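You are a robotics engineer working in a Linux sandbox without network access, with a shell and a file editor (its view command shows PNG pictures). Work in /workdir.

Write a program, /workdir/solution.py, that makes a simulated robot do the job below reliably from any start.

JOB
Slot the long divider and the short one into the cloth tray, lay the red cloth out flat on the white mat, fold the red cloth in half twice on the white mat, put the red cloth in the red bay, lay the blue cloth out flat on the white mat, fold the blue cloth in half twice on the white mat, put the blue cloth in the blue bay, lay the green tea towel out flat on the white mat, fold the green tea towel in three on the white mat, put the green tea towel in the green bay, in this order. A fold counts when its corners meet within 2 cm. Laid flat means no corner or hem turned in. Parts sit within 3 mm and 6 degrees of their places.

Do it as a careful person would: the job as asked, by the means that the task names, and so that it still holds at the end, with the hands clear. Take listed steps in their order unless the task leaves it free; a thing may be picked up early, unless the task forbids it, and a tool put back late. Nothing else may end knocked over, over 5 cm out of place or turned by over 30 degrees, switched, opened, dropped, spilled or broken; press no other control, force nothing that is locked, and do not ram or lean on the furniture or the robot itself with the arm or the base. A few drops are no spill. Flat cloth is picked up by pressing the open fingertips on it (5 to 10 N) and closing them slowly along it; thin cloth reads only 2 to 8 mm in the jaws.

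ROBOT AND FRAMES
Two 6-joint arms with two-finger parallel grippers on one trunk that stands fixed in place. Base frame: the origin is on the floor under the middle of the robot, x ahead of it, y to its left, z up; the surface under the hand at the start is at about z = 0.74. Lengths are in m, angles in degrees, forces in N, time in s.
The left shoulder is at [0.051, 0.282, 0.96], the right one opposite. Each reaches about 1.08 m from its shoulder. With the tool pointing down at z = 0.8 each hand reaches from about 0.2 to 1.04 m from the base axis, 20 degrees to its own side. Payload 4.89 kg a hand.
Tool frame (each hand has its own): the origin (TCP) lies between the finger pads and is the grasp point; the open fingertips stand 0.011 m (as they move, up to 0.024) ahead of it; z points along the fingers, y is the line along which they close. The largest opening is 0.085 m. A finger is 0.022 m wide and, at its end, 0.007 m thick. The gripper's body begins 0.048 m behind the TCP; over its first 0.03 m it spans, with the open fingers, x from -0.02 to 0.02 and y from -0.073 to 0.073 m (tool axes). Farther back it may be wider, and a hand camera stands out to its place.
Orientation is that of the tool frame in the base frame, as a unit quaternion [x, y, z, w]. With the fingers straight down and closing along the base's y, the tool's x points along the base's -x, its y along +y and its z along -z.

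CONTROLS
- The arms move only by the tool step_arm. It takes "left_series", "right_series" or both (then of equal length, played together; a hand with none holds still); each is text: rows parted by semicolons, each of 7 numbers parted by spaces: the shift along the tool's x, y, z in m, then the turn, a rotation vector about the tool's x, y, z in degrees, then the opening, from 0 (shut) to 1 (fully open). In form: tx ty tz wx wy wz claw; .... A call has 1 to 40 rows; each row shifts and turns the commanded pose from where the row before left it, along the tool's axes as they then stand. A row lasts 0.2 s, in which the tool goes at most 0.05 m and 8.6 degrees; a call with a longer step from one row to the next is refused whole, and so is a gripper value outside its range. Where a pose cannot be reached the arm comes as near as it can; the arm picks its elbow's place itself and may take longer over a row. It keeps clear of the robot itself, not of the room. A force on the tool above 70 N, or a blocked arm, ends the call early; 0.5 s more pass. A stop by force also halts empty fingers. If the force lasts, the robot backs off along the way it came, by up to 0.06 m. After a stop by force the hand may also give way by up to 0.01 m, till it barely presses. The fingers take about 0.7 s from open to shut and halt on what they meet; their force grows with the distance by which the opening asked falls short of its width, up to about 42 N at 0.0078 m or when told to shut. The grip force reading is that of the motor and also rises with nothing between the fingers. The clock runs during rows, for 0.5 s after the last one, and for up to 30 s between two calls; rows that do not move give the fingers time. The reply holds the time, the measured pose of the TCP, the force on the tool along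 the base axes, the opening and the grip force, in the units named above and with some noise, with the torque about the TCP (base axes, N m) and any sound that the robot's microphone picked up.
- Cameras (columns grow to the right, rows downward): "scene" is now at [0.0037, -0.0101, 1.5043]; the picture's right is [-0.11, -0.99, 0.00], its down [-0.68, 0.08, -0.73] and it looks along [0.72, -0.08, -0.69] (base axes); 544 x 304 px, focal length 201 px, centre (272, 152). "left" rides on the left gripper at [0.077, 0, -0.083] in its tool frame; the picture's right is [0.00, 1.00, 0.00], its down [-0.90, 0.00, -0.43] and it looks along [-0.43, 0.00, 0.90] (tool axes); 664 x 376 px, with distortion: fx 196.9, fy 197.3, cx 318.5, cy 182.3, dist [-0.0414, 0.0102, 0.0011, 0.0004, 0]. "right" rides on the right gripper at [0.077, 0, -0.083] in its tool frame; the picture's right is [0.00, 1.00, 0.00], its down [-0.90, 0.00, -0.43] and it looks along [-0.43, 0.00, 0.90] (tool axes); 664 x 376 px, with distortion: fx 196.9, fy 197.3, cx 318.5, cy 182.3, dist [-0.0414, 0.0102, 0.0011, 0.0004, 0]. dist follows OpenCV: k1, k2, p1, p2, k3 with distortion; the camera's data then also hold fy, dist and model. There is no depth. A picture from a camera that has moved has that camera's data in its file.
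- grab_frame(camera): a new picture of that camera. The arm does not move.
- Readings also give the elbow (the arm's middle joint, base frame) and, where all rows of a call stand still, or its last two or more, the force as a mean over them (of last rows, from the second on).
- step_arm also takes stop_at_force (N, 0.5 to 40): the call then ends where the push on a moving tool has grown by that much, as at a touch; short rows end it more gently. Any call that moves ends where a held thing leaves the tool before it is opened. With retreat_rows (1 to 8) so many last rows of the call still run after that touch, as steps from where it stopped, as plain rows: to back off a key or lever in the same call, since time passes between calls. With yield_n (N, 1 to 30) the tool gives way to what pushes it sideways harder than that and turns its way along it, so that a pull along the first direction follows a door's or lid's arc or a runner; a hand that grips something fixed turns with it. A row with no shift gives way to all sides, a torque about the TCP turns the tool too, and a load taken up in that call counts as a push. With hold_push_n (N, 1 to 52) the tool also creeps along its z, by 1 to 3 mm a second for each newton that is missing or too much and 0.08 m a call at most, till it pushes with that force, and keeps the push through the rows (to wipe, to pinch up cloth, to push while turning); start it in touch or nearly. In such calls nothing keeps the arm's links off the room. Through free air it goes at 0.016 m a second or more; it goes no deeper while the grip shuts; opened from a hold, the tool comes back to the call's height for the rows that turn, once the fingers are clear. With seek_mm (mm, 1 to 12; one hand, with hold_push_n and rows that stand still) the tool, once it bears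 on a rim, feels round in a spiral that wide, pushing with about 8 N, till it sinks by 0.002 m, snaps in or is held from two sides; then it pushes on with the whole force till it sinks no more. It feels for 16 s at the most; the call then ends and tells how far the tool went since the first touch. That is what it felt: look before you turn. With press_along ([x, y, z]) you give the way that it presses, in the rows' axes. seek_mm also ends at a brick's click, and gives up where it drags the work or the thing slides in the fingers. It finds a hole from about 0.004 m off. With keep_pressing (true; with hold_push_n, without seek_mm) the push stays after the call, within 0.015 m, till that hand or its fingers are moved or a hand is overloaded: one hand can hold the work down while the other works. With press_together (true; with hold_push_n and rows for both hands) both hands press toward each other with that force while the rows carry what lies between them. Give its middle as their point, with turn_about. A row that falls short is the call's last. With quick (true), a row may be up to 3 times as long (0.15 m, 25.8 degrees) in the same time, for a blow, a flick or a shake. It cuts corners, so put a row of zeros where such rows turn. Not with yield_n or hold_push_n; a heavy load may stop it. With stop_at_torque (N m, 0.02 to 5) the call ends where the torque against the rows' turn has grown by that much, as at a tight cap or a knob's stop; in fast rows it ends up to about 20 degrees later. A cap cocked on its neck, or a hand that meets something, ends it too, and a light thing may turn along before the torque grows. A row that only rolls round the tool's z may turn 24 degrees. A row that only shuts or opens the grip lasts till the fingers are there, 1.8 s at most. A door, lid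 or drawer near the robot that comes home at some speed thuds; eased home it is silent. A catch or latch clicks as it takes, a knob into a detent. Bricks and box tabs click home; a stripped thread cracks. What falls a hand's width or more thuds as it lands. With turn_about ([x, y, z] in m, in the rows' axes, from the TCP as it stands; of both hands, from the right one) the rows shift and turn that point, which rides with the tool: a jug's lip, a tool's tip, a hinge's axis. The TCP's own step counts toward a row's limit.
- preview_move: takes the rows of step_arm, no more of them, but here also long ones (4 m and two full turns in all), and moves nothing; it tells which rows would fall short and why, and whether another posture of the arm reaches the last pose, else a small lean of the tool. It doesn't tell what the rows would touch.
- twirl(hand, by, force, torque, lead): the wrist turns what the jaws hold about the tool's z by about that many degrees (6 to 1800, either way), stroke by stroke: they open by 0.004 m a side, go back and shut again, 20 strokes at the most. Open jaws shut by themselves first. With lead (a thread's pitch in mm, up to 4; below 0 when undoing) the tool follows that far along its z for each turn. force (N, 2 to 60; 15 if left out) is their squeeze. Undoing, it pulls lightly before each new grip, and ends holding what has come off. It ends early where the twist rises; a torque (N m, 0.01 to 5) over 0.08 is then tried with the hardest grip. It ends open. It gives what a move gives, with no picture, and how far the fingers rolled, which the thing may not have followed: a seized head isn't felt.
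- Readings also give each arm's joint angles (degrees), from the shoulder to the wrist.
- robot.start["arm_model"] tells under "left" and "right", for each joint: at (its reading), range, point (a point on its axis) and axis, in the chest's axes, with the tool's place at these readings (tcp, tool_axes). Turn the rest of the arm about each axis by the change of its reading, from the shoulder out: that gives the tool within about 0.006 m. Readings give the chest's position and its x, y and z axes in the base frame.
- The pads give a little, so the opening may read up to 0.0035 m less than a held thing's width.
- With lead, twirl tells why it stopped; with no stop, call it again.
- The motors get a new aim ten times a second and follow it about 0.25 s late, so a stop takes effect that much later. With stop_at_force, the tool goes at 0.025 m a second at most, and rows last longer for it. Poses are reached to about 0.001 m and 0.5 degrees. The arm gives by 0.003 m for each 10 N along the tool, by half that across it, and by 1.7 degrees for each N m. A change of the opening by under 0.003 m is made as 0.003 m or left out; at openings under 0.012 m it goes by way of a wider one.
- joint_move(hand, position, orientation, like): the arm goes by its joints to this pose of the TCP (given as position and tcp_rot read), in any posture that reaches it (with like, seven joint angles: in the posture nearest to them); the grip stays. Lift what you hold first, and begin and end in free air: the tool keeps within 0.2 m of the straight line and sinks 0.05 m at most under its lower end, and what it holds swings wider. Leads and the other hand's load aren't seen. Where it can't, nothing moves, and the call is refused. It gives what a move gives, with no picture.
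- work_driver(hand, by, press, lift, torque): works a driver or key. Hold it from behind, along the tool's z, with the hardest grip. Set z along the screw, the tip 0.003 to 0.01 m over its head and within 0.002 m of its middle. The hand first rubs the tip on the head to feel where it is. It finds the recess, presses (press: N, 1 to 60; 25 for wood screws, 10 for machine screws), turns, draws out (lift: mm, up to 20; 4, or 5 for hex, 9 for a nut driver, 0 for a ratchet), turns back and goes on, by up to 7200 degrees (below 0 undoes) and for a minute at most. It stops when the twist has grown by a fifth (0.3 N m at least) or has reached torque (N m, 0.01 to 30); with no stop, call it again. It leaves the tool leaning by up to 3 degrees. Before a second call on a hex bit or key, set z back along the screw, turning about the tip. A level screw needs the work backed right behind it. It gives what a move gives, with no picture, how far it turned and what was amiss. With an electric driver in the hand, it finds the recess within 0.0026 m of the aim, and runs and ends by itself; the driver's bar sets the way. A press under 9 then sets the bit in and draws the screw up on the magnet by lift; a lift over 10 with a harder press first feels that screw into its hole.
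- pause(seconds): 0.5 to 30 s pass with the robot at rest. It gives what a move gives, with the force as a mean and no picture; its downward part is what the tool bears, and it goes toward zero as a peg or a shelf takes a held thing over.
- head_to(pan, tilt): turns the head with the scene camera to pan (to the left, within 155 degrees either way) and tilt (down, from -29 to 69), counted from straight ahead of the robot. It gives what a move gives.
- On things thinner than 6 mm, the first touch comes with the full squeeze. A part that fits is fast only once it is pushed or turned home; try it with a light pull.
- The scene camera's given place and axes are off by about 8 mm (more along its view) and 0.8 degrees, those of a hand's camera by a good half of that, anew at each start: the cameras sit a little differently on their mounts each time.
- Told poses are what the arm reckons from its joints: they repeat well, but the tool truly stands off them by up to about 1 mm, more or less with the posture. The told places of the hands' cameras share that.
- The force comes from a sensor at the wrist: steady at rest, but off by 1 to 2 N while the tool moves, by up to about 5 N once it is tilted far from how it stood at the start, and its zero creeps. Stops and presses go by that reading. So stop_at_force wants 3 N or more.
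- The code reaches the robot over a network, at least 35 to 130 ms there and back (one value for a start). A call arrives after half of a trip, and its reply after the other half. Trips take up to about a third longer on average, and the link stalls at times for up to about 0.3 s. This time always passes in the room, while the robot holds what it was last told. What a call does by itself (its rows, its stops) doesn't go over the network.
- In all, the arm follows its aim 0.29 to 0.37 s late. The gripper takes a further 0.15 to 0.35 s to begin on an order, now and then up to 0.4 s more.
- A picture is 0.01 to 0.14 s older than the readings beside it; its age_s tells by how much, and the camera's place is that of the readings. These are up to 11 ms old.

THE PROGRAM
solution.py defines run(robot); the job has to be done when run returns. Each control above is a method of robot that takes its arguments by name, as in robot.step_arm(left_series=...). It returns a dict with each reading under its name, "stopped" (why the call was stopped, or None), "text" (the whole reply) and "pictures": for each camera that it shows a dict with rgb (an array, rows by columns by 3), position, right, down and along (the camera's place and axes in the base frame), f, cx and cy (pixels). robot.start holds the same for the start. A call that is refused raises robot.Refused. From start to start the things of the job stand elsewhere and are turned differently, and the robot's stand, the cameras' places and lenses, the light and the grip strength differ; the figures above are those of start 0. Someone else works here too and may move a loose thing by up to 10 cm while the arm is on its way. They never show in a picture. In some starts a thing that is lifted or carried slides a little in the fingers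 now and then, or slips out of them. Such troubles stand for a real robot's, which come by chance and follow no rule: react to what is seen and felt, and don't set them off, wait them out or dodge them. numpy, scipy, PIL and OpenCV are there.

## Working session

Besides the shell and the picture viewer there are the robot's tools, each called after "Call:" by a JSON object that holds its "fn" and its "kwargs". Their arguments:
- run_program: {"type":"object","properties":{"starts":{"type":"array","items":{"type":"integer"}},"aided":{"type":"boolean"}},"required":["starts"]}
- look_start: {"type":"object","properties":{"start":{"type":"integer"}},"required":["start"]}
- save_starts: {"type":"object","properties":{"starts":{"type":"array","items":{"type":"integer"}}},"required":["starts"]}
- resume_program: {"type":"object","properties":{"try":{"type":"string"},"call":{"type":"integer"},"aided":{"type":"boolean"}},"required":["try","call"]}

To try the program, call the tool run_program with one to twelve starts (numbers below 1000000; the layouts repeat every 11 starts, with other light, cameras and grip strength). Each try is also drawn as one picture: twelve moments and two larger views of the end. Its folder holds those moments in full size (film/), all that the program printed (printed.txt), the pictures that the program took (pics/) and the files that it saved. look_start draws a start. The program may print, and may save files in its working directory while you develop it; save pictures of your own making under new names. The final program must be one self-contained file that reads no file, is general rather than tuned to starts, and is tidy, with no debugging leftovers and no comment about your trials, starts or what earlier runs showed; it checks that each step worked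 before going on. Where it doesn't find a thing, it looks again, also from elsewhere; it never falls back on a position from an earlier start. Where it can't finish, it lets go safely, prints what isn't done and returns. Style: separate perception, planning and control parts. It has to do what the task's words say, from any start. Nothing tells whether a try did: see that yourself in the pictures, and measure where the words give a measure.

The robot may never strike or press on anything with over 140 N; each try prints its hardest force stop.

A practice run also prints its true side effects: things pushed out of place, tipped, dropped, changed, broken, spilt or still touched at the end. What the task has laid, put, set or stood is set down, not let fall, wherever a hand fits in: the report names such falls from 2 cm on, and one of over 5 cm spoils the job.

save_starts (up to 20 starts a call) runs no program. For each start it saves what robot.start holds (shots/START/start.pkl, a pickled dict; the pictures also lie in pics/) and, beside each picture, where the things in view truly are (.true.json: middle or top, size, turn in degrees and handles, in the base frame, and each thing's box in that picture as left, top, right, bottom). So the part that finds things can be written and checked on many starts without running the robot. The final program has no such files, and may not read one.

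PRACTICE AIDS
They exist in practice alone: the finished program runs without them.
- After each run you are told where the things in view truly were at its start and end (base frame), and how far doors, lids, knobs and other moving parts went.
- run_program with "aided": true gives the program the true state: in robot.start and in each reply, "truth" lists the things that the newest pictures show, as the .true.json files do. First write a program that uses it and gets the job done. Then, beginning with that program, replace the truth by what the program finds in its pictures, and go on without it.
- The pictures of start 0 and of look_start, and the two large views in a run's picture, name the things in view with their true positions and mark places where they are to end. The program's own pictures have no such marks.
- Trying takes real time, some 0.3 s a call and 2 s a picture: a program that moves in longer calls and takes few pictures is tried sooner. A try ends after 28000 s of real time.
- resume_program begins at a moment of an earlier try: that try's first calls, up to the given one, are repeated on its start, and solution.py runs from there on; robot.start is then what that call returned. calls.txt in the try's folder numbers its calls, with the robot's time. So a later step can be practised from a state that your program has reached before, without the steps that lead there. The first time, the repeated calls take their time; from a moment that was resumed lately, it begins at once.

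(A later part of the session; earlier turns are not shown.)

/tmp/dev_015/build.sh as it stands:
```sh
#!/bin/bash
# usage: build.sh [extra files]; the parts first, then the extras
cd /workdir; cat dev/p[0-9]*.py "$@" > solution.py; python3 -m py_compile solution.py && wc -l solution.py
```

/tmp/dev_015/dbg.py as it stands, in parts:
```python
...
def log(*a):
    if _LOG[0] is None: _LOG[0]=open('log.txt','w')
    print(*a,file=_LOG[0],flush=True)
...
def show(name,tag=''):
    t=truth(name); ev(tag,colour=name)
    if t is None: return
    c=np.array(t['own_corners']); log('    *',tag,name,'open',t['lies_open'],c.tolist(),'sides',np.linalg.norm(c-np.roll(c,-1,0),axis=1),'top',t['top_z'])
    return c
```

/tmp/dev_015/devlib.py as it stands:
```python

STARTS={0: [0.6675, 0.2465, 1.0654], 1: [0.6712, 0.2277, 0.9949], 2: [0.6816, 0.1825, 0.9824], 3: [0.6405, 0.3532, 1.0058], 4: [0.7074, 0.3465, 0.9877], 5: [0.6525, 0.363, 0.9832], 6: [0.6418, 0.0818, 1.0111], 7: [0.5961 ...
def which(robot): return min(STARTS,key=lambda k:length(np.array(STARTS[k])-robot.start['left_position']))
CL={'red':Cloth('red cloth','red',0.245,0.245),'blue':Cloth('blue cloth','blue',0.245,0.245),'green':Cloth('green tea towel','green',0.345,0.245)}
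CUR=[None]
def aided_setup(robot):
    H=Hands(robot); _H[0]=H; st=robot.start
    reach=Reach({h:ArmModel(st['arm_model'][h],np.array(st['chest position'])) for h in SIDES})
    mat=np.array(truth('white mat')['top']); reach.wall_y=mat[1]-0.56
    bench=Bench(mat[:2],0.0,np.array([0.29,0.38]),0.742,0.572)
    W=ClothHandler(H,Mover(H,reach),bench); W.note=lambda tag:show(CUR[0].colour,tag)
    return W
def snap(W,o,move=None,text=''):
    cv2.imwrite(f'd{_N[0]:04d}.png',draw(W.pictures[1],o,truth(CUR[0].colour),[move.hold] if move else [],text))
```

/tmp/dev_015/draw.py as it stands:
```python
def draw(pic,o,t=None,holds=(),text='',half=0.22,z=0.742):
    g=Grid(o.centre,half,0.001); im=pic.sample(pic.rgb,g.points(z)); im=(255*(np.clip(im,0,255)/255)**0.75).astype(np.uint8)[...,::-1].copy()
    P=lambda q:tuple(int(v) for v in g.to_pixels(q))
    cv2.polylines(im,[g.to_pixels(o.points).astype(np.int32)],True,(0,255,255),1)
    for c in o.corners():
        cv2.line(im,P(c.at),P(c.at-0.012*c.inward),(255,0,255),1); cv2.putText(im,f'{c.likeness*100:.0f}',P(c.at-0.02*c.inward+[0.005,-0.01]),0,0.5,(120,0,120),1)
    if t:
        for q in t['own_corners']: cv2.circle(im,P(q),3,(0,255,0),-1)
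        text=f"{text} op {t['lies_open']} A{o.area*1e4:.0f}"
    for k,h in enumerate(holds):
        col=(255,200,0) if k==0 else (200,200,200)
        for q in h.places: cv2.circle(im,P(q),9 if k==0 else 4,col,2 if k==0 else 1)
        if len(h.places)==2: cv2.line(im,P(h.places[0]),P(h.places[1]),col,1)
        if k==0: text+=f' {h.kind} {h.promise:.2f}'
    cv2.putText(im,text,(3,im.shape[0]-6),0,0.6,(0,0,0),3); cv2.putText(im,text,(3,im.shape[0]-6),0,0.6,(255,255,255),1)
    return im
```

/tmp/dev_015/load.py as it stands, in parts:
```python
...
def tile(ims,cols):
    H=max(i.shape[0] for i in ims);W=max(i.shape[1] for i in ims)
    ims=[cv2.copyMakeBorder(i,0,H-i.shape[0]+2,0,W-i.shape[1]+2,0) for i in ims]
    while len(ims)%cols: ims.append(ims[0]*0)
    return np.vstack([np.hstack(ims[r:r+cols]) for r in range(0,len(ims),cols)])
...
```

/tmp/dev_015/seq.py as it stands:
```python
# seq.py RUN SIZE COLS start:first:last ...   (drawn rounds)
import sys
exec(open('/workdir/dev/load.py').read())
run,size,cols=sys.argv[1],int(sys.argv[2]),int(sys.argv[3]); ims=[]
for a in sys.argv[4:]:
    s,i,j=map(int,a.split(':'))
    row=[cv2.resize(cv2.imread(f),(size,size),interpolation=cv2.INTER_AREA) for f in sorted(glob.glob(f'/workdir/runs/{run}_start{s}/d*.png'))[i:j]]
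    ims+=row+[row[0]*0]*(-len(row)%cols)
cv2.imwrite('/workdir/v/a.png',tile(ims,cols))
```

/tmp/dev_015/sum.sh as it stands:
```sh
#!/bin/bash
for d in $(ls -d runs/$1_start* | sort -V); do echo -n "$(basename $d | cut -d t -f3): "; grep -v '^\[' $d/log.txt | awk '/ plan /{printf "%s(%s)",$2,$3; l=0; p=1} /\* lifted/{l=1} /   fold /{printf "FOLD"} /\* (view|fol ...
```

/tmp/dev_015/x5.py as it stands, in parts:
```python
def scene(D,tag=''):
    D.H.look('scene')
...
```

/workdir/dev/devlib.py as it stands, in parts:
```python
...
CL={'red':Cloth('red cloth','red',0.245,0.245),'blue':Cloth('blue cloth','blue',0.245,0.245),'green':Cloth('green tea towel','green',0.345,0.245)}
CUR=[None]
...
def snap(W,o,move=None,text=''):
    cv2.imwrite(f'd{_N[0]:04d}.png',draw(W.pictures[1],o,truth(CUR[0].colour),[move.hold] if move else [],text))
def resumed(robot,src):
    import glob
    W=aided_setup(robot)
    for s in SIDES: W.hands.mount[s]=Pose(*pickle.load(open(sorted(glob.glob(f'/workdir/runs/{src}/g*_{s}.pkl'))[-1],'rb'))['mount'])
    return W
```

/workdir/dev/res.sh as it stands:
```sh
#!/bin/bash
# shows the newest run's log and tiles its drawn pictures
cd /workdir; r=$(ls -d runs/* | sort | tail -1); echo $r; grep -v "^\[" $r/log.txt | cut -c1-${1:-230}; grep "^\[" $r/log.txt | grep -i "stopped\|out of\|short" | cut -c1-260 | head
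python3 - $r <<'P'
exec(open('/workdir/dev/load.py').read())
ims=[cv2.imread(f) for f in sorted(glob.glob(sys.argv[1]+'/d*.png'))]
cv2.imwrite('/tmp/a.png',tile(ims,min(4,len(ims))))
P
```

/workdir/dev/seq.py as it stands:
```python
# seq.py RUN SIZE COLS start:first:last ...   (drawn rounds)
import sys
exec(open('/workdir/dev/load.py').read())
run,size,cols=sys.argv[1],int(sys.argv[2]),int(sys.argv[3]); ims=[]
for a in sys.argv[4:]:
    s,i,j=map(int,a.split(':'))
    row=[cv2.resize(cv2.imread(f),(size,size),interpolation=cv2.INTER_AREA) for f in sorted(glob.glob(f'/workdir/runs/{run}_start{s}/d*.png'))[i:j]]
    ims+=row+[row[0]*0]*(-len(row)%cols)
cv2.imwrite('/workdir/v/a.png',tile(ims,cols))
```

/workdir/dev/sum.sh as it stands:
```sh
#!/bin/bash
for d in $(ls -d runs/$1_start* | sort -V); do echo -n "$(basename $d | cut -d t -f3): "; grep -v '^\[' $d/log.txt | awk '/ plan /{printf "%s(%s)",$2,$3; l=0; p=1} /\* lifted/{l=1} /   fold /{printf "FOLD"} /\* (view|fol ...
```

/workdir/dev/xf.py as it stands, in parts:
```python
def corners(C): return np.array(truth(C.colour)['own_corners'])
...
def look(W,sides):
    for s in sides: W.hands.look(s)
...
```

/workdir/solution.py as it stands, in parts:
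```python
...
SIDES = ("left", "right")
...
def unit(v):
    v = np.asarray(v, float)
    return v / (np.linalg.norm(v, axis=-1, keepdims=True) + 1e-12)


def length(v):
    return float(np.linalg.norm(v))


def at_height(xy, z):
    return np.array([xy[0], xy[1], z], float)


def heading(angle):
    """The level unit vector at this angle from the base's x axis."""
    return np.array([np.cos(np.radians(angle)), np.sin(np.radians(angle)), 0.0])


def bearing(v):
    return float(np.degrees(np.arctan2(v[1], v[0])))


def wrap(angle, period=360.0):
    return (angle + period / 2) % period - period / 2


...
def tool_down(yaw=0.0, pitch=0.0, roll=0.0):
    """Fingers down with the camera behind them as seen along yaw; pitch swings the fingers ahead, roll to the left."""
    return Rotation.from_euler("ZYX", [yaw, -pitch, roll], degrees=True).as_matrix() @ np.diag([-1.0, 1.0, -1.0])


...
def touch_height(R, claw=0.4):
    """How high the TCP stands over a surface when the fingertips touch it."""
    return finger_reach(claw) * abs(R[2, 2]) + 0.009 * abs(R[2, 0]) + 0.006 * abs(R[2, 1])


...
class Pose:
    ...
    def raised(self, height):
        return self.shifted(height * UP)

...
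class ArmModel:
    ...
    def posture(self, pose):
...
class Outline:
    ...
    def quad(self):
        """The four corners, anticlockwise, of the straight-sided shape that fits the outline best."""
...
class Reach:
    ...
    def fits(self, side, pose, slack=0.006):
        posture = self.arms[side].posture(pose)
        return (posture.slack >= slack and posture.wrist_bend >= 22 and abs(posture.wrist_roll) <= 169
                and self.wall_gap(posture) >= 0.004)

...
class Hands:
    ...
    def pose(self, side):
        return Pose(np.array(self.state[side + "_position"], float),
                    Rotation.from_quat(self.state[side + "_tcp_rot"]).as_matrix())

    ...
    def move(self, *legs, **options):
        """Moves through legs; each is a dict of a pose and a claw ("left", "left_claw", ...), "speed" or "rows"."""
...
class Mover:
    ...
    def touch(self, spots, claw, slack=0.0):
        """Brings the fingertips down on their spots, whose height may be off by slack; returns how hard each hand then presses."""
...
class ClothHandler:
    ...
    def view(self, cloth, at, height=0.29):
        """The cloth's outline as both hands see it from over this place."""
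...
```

```bash
cd /workdir; bash dev/sum.sh 013 | cut -c1-420; ls runs/014_start8 | tr '\n' ' '; python3 - <<'P'
exec(open('/workdir/dev/load.py').read())
ims=[cv2.imread(f) for f in sorted(glob.glob('runs/014_start8/d*.png'))+sorted(glob.glob('runs/019_start2/d*.png'))[:5]]
cv2.imwrite('/tmp/a.png',tile(ims,4))
P
```

```text
0:  0.21 one(0.5) 0.46 part(0.6) 0.59 part(0.61) 0.55 part(0.61) 0.51 part(0.2) 0.5 part(0.35) 0.47 part(0.32) 0.48 part(0.37) 0.49 part(0.2) 0.49 part(0.28) 0.48 part(0.23) 0.48 part(0.22) 0.48 part(0.33) 0.47 part(0.28) 0.36 one(0.15) 0.31 part(0.24) 0.25 part(0.24) 0.41 part(0.09) 0.43 part(0.18) 0.44 part(0.21)X 0.43 part(0.18) 0.41 part(0.34)| 1927s
2:  0.29 one(0.62) 0.34 part(0.4) 0.41 part(0.42) 0.46 part(0.35) 0.53 hem(2.44) 0.88 hem(2.5) 0.89 hem(1.5) 0.92 hem(0.97) 0.89 part(0.68) 0.7 part(0.64) 0.9 hem(1.63) 0.88 hem(1.1) 0.89 hem(1.84) 0.91 hem(1.41) 0.91 hem(1.48) 0.91 hem(1.54) 0.9 hem(1.34) 0.9 hem(1.49) 0.91 hem(1.29) 0.83 part(0.57) 0.76 part(0.35) 0.7 part(0.29) 0.69 part(0.4) 0.67 part(0.4) 0.63 part(0.21) 0.69 part(0.42) 0.64 part(0.41) 0.63 part
3:  0.21 one(0.49) 0.43 part(0.99)X 0.42 part(0.7)X 0.42 part(0.52)X 0.42 part(0.41)X 0.41 part(0.31)X 0.41 part(0.3)X 0.4 part(0.29)X 0.4 part(0.27)X 0.41 part(0.29)X 0.41 part(0.27)X 0.41 part(0.29)X 0.41 part(0.29)X 0.4 part(0.3)X 0.36 part(0.29)X 0.33 part(0.18) 0.36 part(0.18) 0.57 part(0.24) 0.65 hem(0.68) 0.66 hem(0.63) 0.67 part(0.66) 0.61 part(0.56) 0.55 part(0.5) 0.49 part(0.28) 0.5 part(0.35) 0.48 part(0.2
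4:  0.29 one(0.46) 0.37 part(0.42) 0.89 hem(3.54) 0.92 hem(2.01) 0.92 hem(1.67) 0.98 FOLD 0.5  0.78 hem(2.03) 0.95 hem(1.75) 0.96 hem(1.73) 0.94 FOLD 0.49  0.43 part(0.94) 0.47 hem(1.45) 0.45 part(0.63) 0.46 hem(2.06) 0.94 hem(1.92) 0.87 hem(2.02) 0.86 hem(1.34) 0.83 hem(1.46) 0.82 hem(1.5) 0.83 hem(1.46) 0.83 hem(1.42) 0.86 hem(1.44) 0.89 hem(1.34) 0.88 hem(1.36) 0.85 hem(1.29) 0.86 hem(1.54) 0.76 hem(1.37)| 1913s
5:  0.2 one(0.43) 0.44 part(0.82) 0.76 part(0.7) 0.87 hem(2.17) 0.95 hem(2.39) 0.95 FOLD 0.51  0.83 hem(1.67) 0.97 hem(1.54) 0.93 hem(1.26) 0.96 FOLD 0.5  0.45 part(0.43) 0.55 part(0.63) 0.6 hem(3.23) 0.93 hem(1.93) 0.91 hem(1.25) 0.89 hem(1.11) 0.86 hem(1.03) 0.86 hem(1.0) 0.85 part(0.88) 0.84 hem(1.04) 0.94 FOLD 0.49  0.96 hem(1.81)| 1943s
7:  0.21 one(0.44)X 0.23  0.23 one(0.38) 0.27 part(0.18) 0.54 part(0.45) 0.69 part(0.6) 0.77 part(0.42) 0.59 part(0.46) 0.92 part(0.42)X 0.91 part(0.28)X 0.9 part(0.28) 0.57 one(0.21) 0.4 part(0.25) 0.59 part(0.42) 0.55 part(0.27) 0.56 part(0.31) 0.54 part(0.32) 0.54 part(0.38) 0.53 part(0.23) 0.54 part(0.33) 0.53 part(0.32) 0.54 part(0.28) 0.56 part(0.23) 0.55 part(0.27) 0.56 part(0.29) 0.56 part(0.32) 0.55 part(0.3
8:  0.32 one(0.55) 0.43 part(0.42) 0.6 hem(2.43) 0.98 hem(2.67) 0.97 hem(1.89) 0.98 FOLD 0.5  0.44 hem(1.68) 0.5 hem(1.98) 0.86 hem(1.72) 0.96 hem(1.54) 0.96 FOLD 0.51  0.37 hem(1.57) 0.41 hem(1.52) 0.95 hem(1.67) 0.93 hem(1.46) 0.93 hem(1.48) 0.91 hem(1.41) 0.94 FOLD 0.42  0.4 hem(1.4) 0.38 part(0.44)X 0.4 part(0.56) 0.4 hem(1.16) 0.44 hem(1.56) 0.45 part(0.78) 0.93 hem(1.83)| 1918s
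9:  0.32 one(0.51) 0.46 part(0.41) 0.41 part(0.37) 0.9 part(0.55)X 0.92 part(0.43)X 0.92 part(0.25) 0.82 part(0.43)X 0.82 part(0.41) 0.82 hem(3.05) 0.96 FOLD 0.49  0.62 part(0.63)X 0.61 part(0.32)X 0.6 part(0.23)X 0.6 one(0.15)X 0.6 part(0.23)X 0.34 one(0.13)X 0.33 part(0.12)X 0.28 one(0.11)X 0.32 part(0.23)X 0.46 part(0.17)X 0.36 part(0.17)X 0.35 one(0.19)X 0.34 part(0.23)X 0.37 part(0.18)X 0.26 one(0.08)X 0.3 one(0
10:  0.21 one(0.53) 0.44 part(0.77)X 0.45 part(0.61)X 0.44 part(0.22)X 0.44 one(0.17) 0.48 part(0.25) 0.63 part(0.48) 0.73 part(0.33)X 0.75 part(0.33)X 0.76 part(0.15) 0.59 part(0.4) 0.62 part(0.34) 0.5 part(0.4)X 0.51 part(0.39) 0.88 part(0.3) 0.59 part(0.38) 0.59 part(0.38) 0.6 part(0.38) 0.6 part(0.4) 0.6 part(0.35) 0.62 part(0.41) 0.61 part(0.34) 0.6 part(0.38) 0.61 part(0.4) 0.6 part(0.38) 0.6 part(0.34) 0.61 pa
15:  0.3 one(0.59) 0.48 part(0.94) 0.66 hem(2.95) 0.94 part(0.71) 0.77 part(0.56) 0.72 part(0.55) 0.74 hem(0.73) 0.72 part(0.4)X 0.74 part(0.45) 0.78 part(0.5) 0.68 part(0.43) 0.63 part(0.4) 0.58 part(0.37) 0.59 part(0.39) 0.58 part(0.44) 0.82 part(0.41) 0.73 part(0.4) 0.71 part(0.32)X 0.71 part(0.39) 0.75 part(0.41) 0.75 part(0.39) 0.75 part(0.18) 0.79 part(0.39) 0.78 part(0.42) 0.73 part(0.39)| 1976s
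16:  0.28 one(0.42) 0.54 part(0.28) 0.62 part(0.27) 0.58 part(0.23) 0.56 part(0.18) 0.62 part(0.36) 0.56 part(0.17) 0.53 part(0.19) 0.54 part(0.17) 0.56 part(0.2) 0.57 part(0.19)X 0.58 part(0.18) 0.57 part(0.18) 0.58 part(0.18) 0.57 part(0.18) 0.57 part(0.2) 0.58 part(0.17) 0.58 part(0.16) 0.57 part(0.2) 0.57 part(0.17) 0.54 part(0.18) 0.54 part(0.2) 0.53 part(0.14) 0.57 part(0.19)X 0.57 part(0.18) 0.63 part(0.15)| 1
19:  0.31 one(0.56) 0.39 part(0.19) 0.64 part(0.82) 0.73 part(0.36)X 0.74 part(0.21) 0.44 part(0.39) 0.78 part(0.43) 0.83 hem(1.76) 0.93 part(0.58)X 0.93 hem(1.5) 0.27 part(0.35) 0.77 part(0.4) 0.76 part(0.55) 0.84 part(0.42)X 0.85 part(0.41) 0.88 part(0.45) 0.82 hem(1.84) 0.85 hem(1.93) 0.83 part(0.48) 0.61 part(0.67) 0.58 part(0.29) 0.55 part(0.26) 0.55 part(0.26) 0.56 hem(2.31) 0.76 hem(2.21) 0.77 hem(1.32) 0.77 p
calls.txt d0007.png d0022.png d0035.png events.pkl film film.png g0006_left.pkl g0006_left.png g0007_right.pkl g0007_right.png g0011_right.pkl g0011_right.png g0012_left.pkl g0012_left.png g0014_right.pkl g0014_right.png g0015_left.pkl g0015_left.png g0017_right.pkl g0017_right.png g0018_left.pkl g0018_left.png g0021_left.pkl g0021_left.png g0022_right.pkl g0022_right.png g0027_right.pkl g0027_right.png g0029_right.pkl g0029_right.png g0031_right.pkl g0031_right.png g0034_left.pkl g0034_left.png g0035_right.pkl g0035_right.png log.txt pics printed.txt solution.py 
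```

View /tmp/a.png

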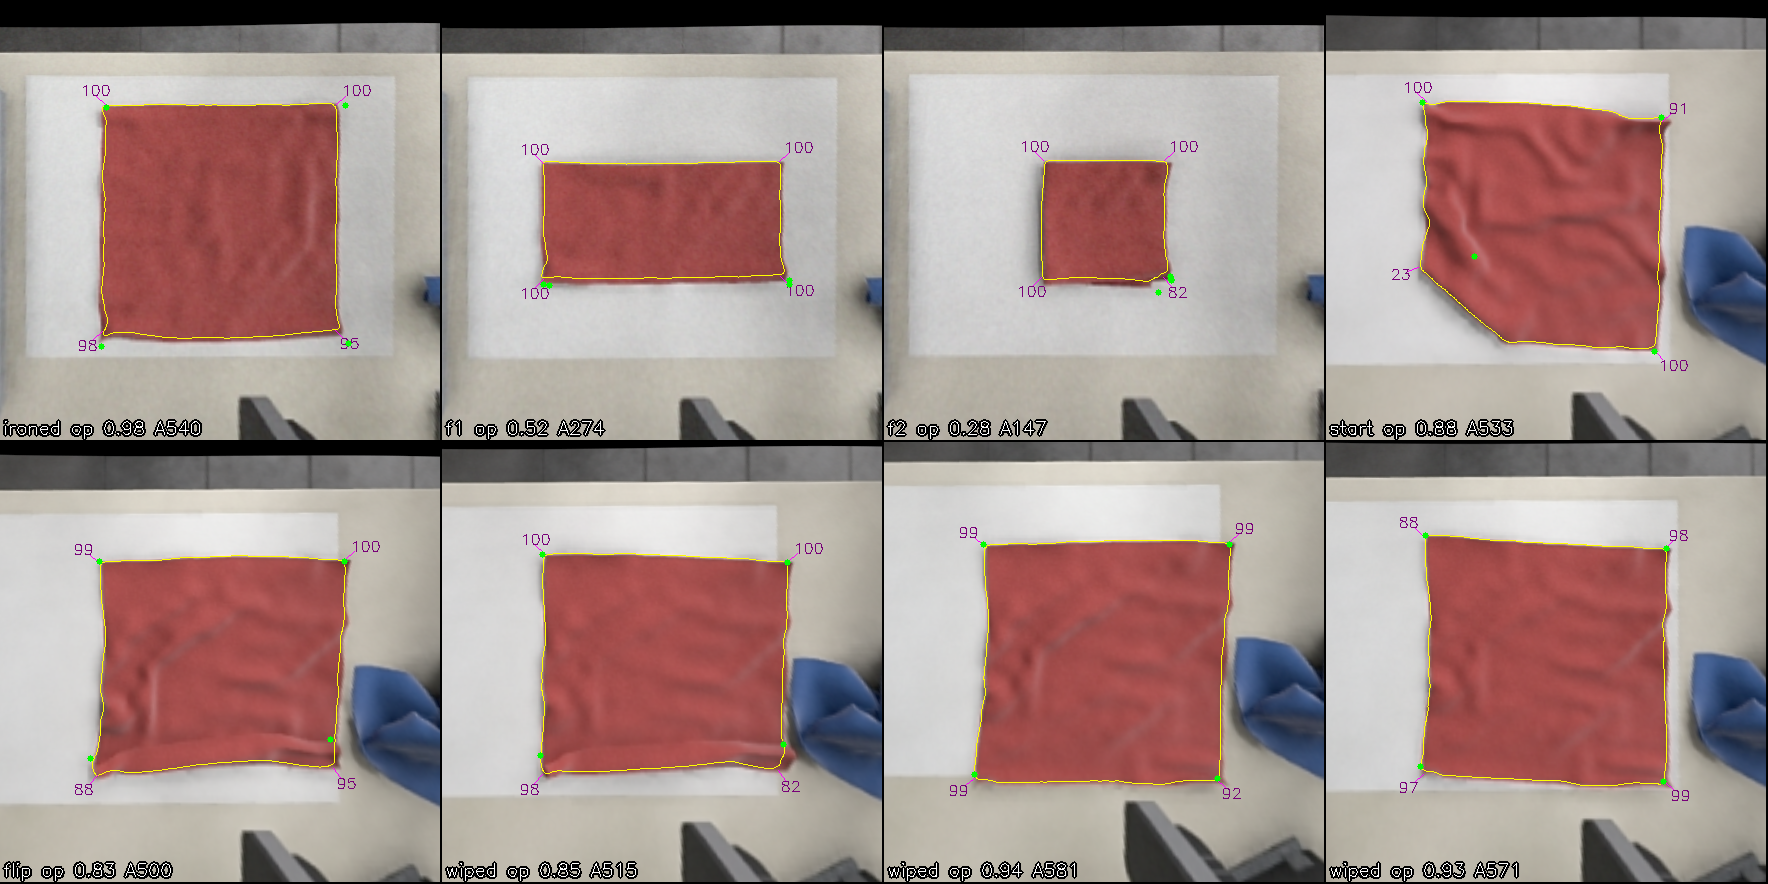

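```bash
cd /workdir; python3 dev/seq.py 013 250 8 0:0:8 7:2:18 10:3:19 16:0:8; cp v/a.png /tmp/a.png
```

```text
(no output)
```

View /tmp/a.png

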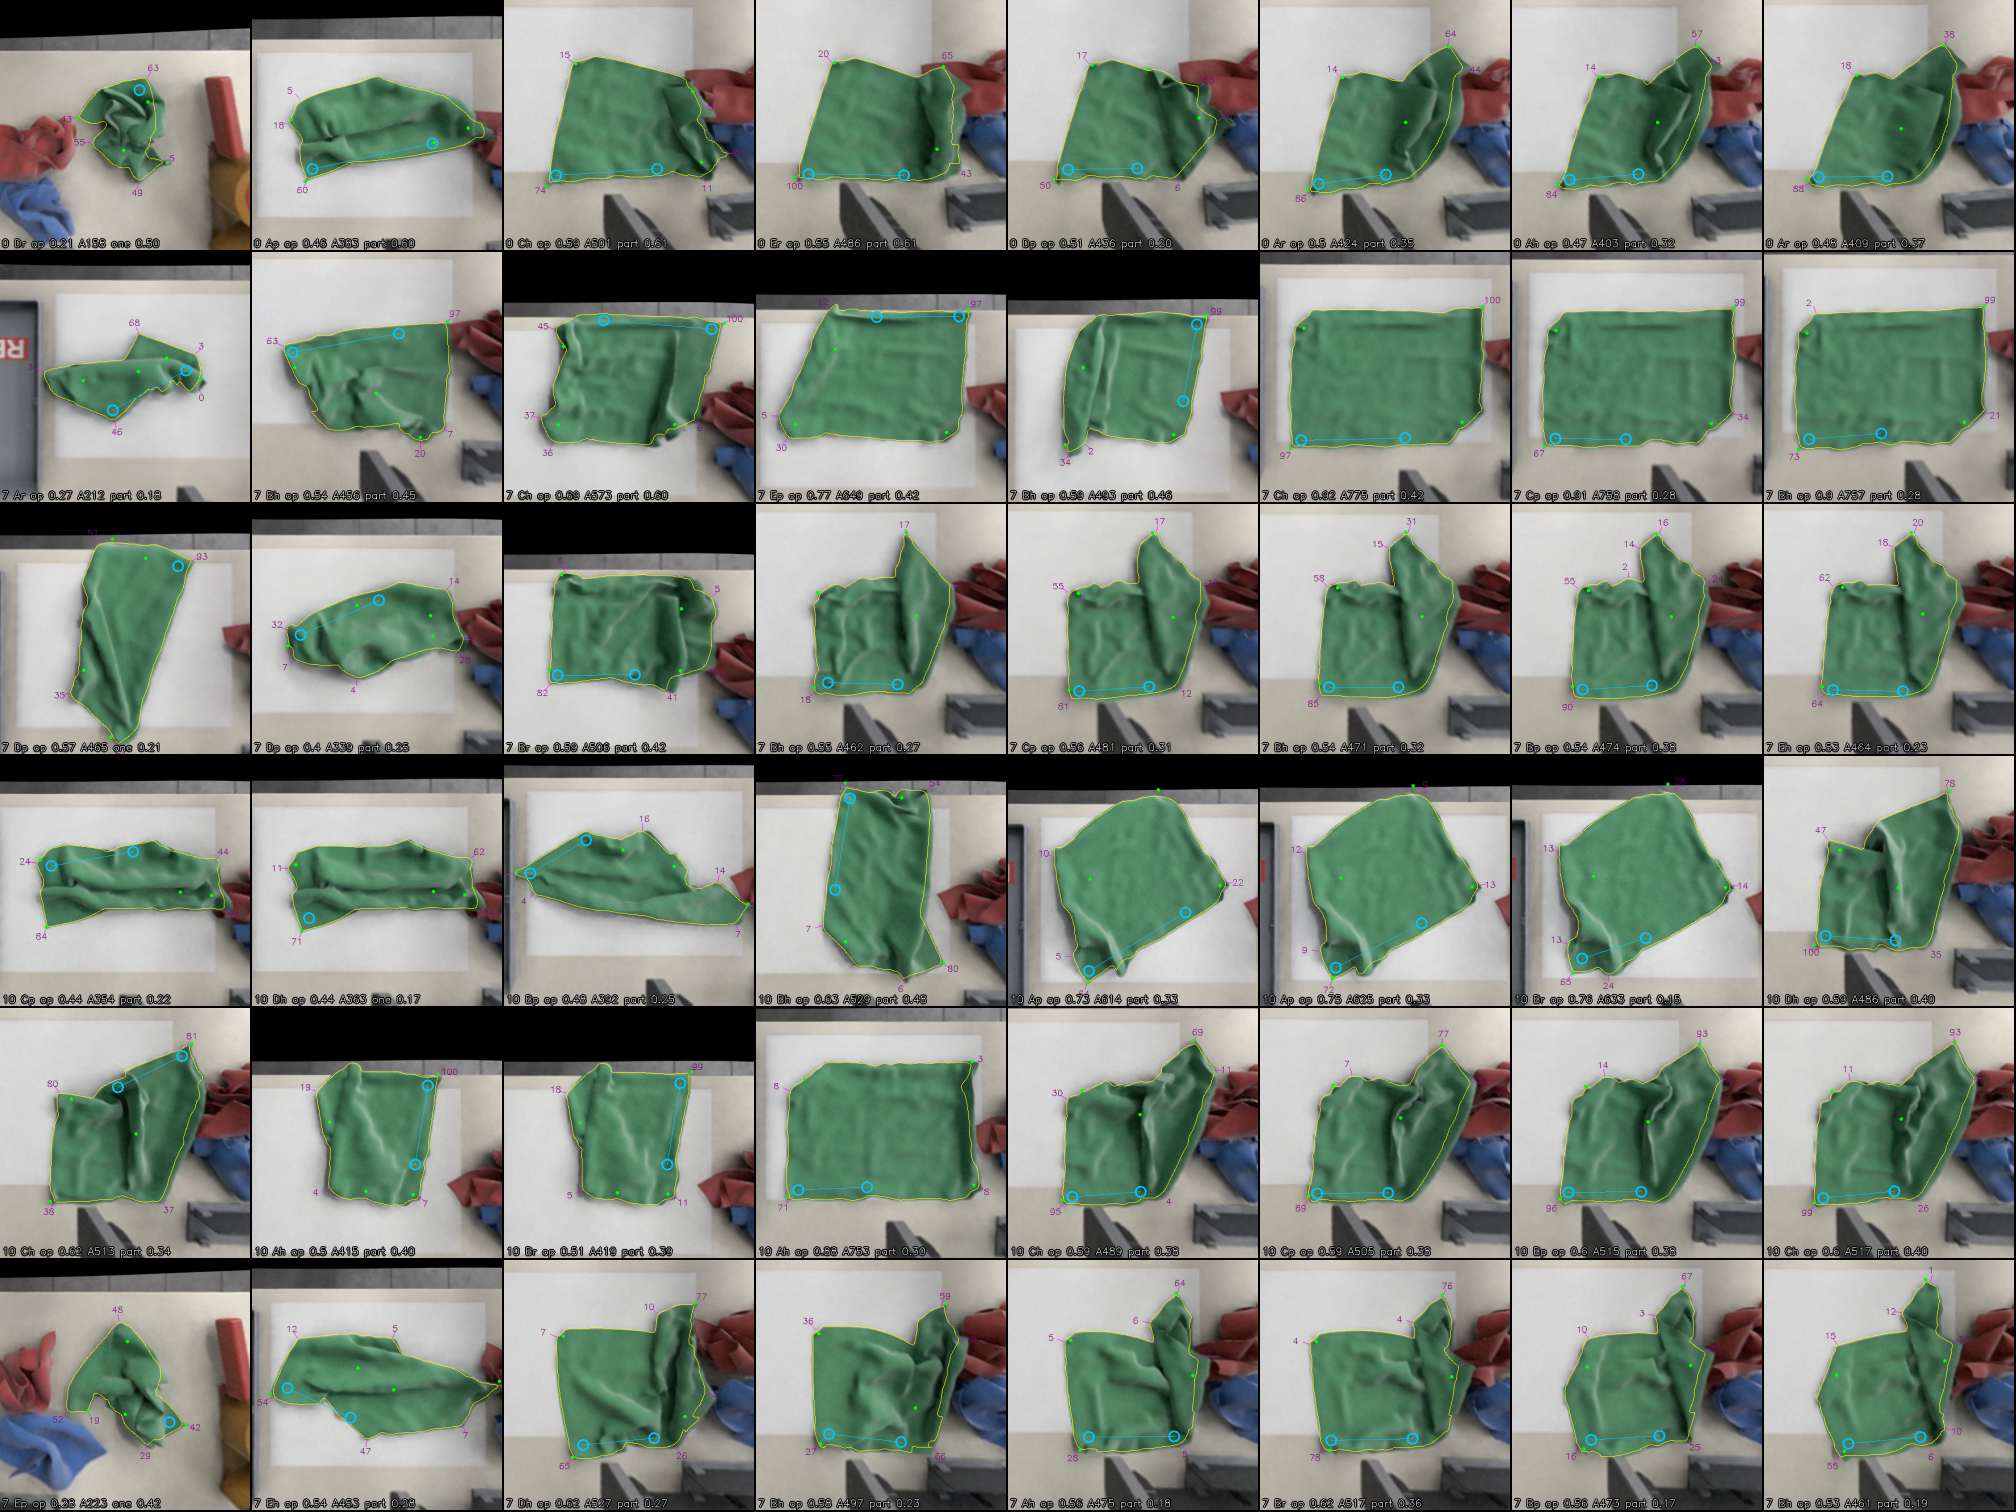

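```bash
cd /workdir; cat > dev/x13.py <<'E'
def slide(W,C,at,steps,press=6.0,claw=1.0,tag=''):
    """press at a place, then go through (xy, spin) steps"""
    H=W.hands; best=None
    for side,yaw in itertools.product(SIDES,range(-180,180,15)):
        z=W.bench.mat_z+touch_height(tool_down(0),claw)
        poses=[Pose(at_height(xy,z),tool_down(yaw+sp)) for xy,sp in [(at,0)]+steps]
        if all(W.reach.fits(side,p) for p in poses):
            rolls=np.array([W.reach.arms[side].posture(p).wrist_roll for p in poses])
            if abs(np.diff(rolls)).max()>150: continue
            c=abs(rolls).max()/300+length(at-W.reach.arms[side].base[:2])
            if best is None or c<best[0]: best=(c,side,poses)
    _,side,poses=best
    push=W.mover.touch({side:poses[0]},claw); log('push',push)
    z=H.pose(side).p[2]; show(C.colour,'pressed')
    for p in poses[1:]:
        z=H.pose(side).p[2]
        H.move(dict({side:Pose(at_height(p.p,z),p.R)},speed=0.1),dict(rows=2),hold_push_n=press); H.look('scene'); show(C.colour,'step')
    H.move({side:H.pose(side).raised(0.05)})
def run(robot):
  try:
    W=resumed(robot,'013_start2'); H=W.hands; C=CUR[0]=CL['red']; c=corners(C)[:,:2]; show('red','start'); work=W.bench.mat
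    o=W.view(C,work); snap(W,o,None,'start')
    for over in (0.03,0.07):
      q=o.quad(); miss=[np.linalg.norm(o.points-p,axis=1).min() for p in q]; k=int(np.argmax(miss)); log(miss); u=unit(q[k]-q.mean(0)); h=miss[k]
      if h<0.015: break
      at=q.mean(0)-0.03*u; spin=wrap(180-bearing(u)); mid=W.bench.mat+[0.03,0]
      out=np.array([0.572+0.173+0.03-2*h-over,mid[1]]); log('h',h,'out',out,'spin',spin)
      slide(W,C,at,[(mid,spin/2),(mid,spin),(out,spin),(mid,spin),(W.bench.mat+0.03*heading(45)[:2],spin+45)])
      o=W.view(C,work); snap(W,o,None,'slid')
  except Exception: log(traceback.format_exc())
  log('real',time.time()-_T0)
E
dev/build.sh dev/dbg.py dev/draw.py dev/devlib.py dev/xf.py dev/x13.py; python3 -c "import ast;ast.parse(open('solution.py').read())"
```

```text
2060 solution.py
```

Call:
{"fn": "resume_program", "kwargs": {"try": "013_start2", "call": 74, "aided": true}}

```text
start 2: the program ran to its end; ended at 208 s after 20 calls; force stops 0; side effects: none; picture: runs/020_start2/film.png
truly, at the start (base frame, m): long divider middle [1.031, 0.042, 0.771], turned -63.0 degrees; short divider middle [0.992, 0.022, 0.771], turned -63.0 degrees; red cloth middle [0.696, 0.089, 0.758], its own corners [[0.679, 0.156, 0.741], [0.662, 0.058, 0.741], [0.71, -0.012, 0.743], [0.782, 0.037, 0.743]], 29% lying open; white mat top [0.74, -0.18, 0.742], turned -90.0 degrees; red bay top [0.692, -0.47, 0.744], turned -90.0 degrees; blue cloth middle [0.811, 0.104, 0.759], its own corners [[0.837, 0.093, 0.741], [0.747, 0.033, 0.741], [0.911, 0.165, 0.741], [0.812, 0.191, 0.741]], 33% lying open; blue bay top [0.692, -0.63, 0.744], turned -90.0 degrees; green tea towel middle [0.708, 0.274, 0.757], its own corners [[0.766, 0.348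, 0.751], [0.744, 0.271, 0.741], [0.687, 0.19, 0.745], [0.659, 0.314, 0.741]], 21% lying open; green bay top [0.851, -0.55, 0.744], turned -90.0 degrees; red tape gun middle [0.764, 0.454, 0.769], turned 10.0 degrees; divider stand middle [1.011, 0.032, 0.751], turned -63.0 degrees; cloth tray middle [0.77, -0.55, 0.757], turned -90.0 degrees
truly, at the end (base frame, m): long divider middle [1.031, 0.042, 0.771], turned -63.0 degrees; short divider middle [0.992, 0.022, 0.771], turned -63.0 degrees; red cloth middle [0.739, -0.173, 0.745], its own corners [[0.83, -0.32, 0.743], [0.869, -0.084, 0.743], [0.66, -0.028, 0.748], [0.593, -0.253, 0.743]], 91% lying open; white mat top [0.74, -0.18, 0.742], turned -90.0 degrees; red bay top [0.692, -0.47, 0.744], turned -90.0 degrees; blue cloth middle [0.811, 0.103, 0.758], its own corners [[0.837, 0.092, 0.741], [0.749, 0.027, 0.741], [0.911, 0.165, 0.741], [0.812, 0.191, 0.741]], 34% lying open; blue bay top [0.692, -0.63, 0.744], turned -90.0 degrees; green tea towel middle [0.708, 0.274, 0.757], its own corners [[0.766, 0.348, 0.751], [0.744, 0.271, 0.741], [0.687, 0.19, 0.745], [0.659, 0.314, 0.741]], 21% lying open; green bay top [0.851, -0.55, 0.744], turned -90.0 degrees; cloth tray middle [0.77, -0.55, 0.757], turned -90.0 degrees; divider stand middle [1.011, 0.032, 0.751], turned -63.0 degrees
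truly, parts that move: brown carton back bottom flap turns from 90 (shut) to 0 (open) degrees: 0 at the start, 0 to 0 on the way, 0 at the end
```

```bash
cd /workdir; bash dev/res.sh
```

```text
runs/020_start2
    * start red open 0.88 [[0.872, -0.004, 0.743], [0.638, 0.003, 0.743], [0.623, -0.236, 0.749], [0.777, -0.184, 0.746]] sides [0.234 0.24  0.163 0.204] top 0.758
h 0.04342125850611246 out [ 0.658 -0.18 ] spin -134.66645642594438
push {'right': np.float64(2.9000000000000004)}
    * pressed red open 0.88 [[0.872, -0.004, 0.743], [0.639, 0.003, 0.743], [0.623, -0.236, 0.749], [0.777, -0.184, 0.746]] sides [0.233 0.24  0.163 0.204] top 0.757
    * step red open 0.88 [[0.915, -0.268, 0.741], [0.823, -0.057, 0.743], [0.597, -0.146, 0.749], [0.715, -0.259, 0.746]] sides [0.23  0.243 0.163 0.2  ] top 0.757
    * step red open 0.89 [[0.747, -0.35, 0.743], [0.901, -0.181, 0.741], [0.731, -0.011, 0.749], [0.669, -0.164, 0.746]] sides [0.229 0.241 0.165 0.202] top 0.757
    * step red open 0.8 [[0.622, -0.349, 0.743], [0.791, -0.185, 0.743], [0.639, -0.006, 0.747], [0.563, -0.16, 0.639]] sides [0.235 0.235 0.203 0.224] top 0.754
    * step red open 0.96 [[0.727, -0.349, 0.743], [0.9, -0.187, 0.742], [0.733, -0.009, 0.749], [0.561, -0.172, 0.741]] sides [0.237 0.244 0.237 0.243] top 0.753
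    * step red open 0.9 [[0.831, -0.32, 0.743], [0.866, -0.082, 0.743], [0.664, -0.027, 0.748], [0.593, -0.253, 0.743]] sides [0.241 0.209 0.237 0.247] top 0.771
real 48.95280694961548
```

View /tmp/a.png

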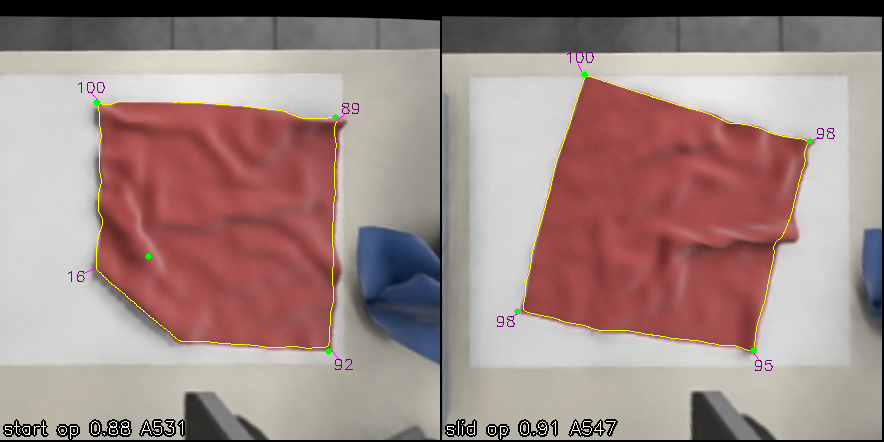

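```bash
cd /workdir; cut -c1-200 runs/020_start2/log.txt | grep "^\[" | tail -16; python3 - <<'P'
exec(open('/workdir/dev/load.py').read())
ims=[cv2.resize(cv2.imread(f)[60:304,180:480],None,fx=2,fy=2,interpolation=cv2.INTER_CUBIC) for f in sorted(glob.glob('runs/020_start2/g*scene.png'))]
cv2.imwrite('/tmp/b.png',tile(ims,3))
P
```

```text
[6] step_arm  3s t=190.2 r:[ 0.724 -0.094  0.754] o=0.0852 F=[-0.9, -0.7, 3.2]  
[7] step_arm  7s t=193.1 r:[ 0.77  -0.179  0.754] o=0.0859 F=[-0.8, 0.8, 6.6]  
[8] grab_frame scene 1s t=193.1  
[9] step_arm  6s t=196.1 r:[ 0.771 -0.181  0.754] o=0.0852 F=[-0.4, -0.1, 6.2]  
[10] grab_frame scene 1s t=196.1  
[11] step_arm  5s t=198.4 r:[ 0.658 -0.179  0.754] o=0.0857 F=[1.1, -0.4, 4.8]  
[12] grab_frame scene 1s t=198.4  
[13] step_arm  5s t=200.8 r:[ 0.77  -0.18   0.754] o=0.0857 F=[-2.0, -1.4, 7.2]  
[14] grab_frame scene 1s t=200.8  
[15] step_arm  5s t=203.2 r:[ 0.762 -0.159  0.754] o=0.0852 F=[0.9, -0.5, 4.7]  
[16] grab_frame scene 1s t=203.2  
[17] step_arm  2s t=204.3 r:[ 0.761 -0.159  0.801] o=0.0852 F=[-0.1, -0.5, 0.1]  
[18] step_arm  2s t=207.8 l:[ 0.741 -0.045  1.032] o=0.0852 F=[0.2, 0.4, 0.0] r:[ 0.74  -0.316  1.032] o=0.0852 F=[0.0, -0.4, 0.0]  
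[19] grab_frame left 1s t=207.8  
[20] grab_frame right 1s t=207.8  
[np.float64(0.003959263331705142), np.float64(0.010434801009296448), np.float64(0.0014738425940067636), np.float64(0.0025559620483446553)]
```

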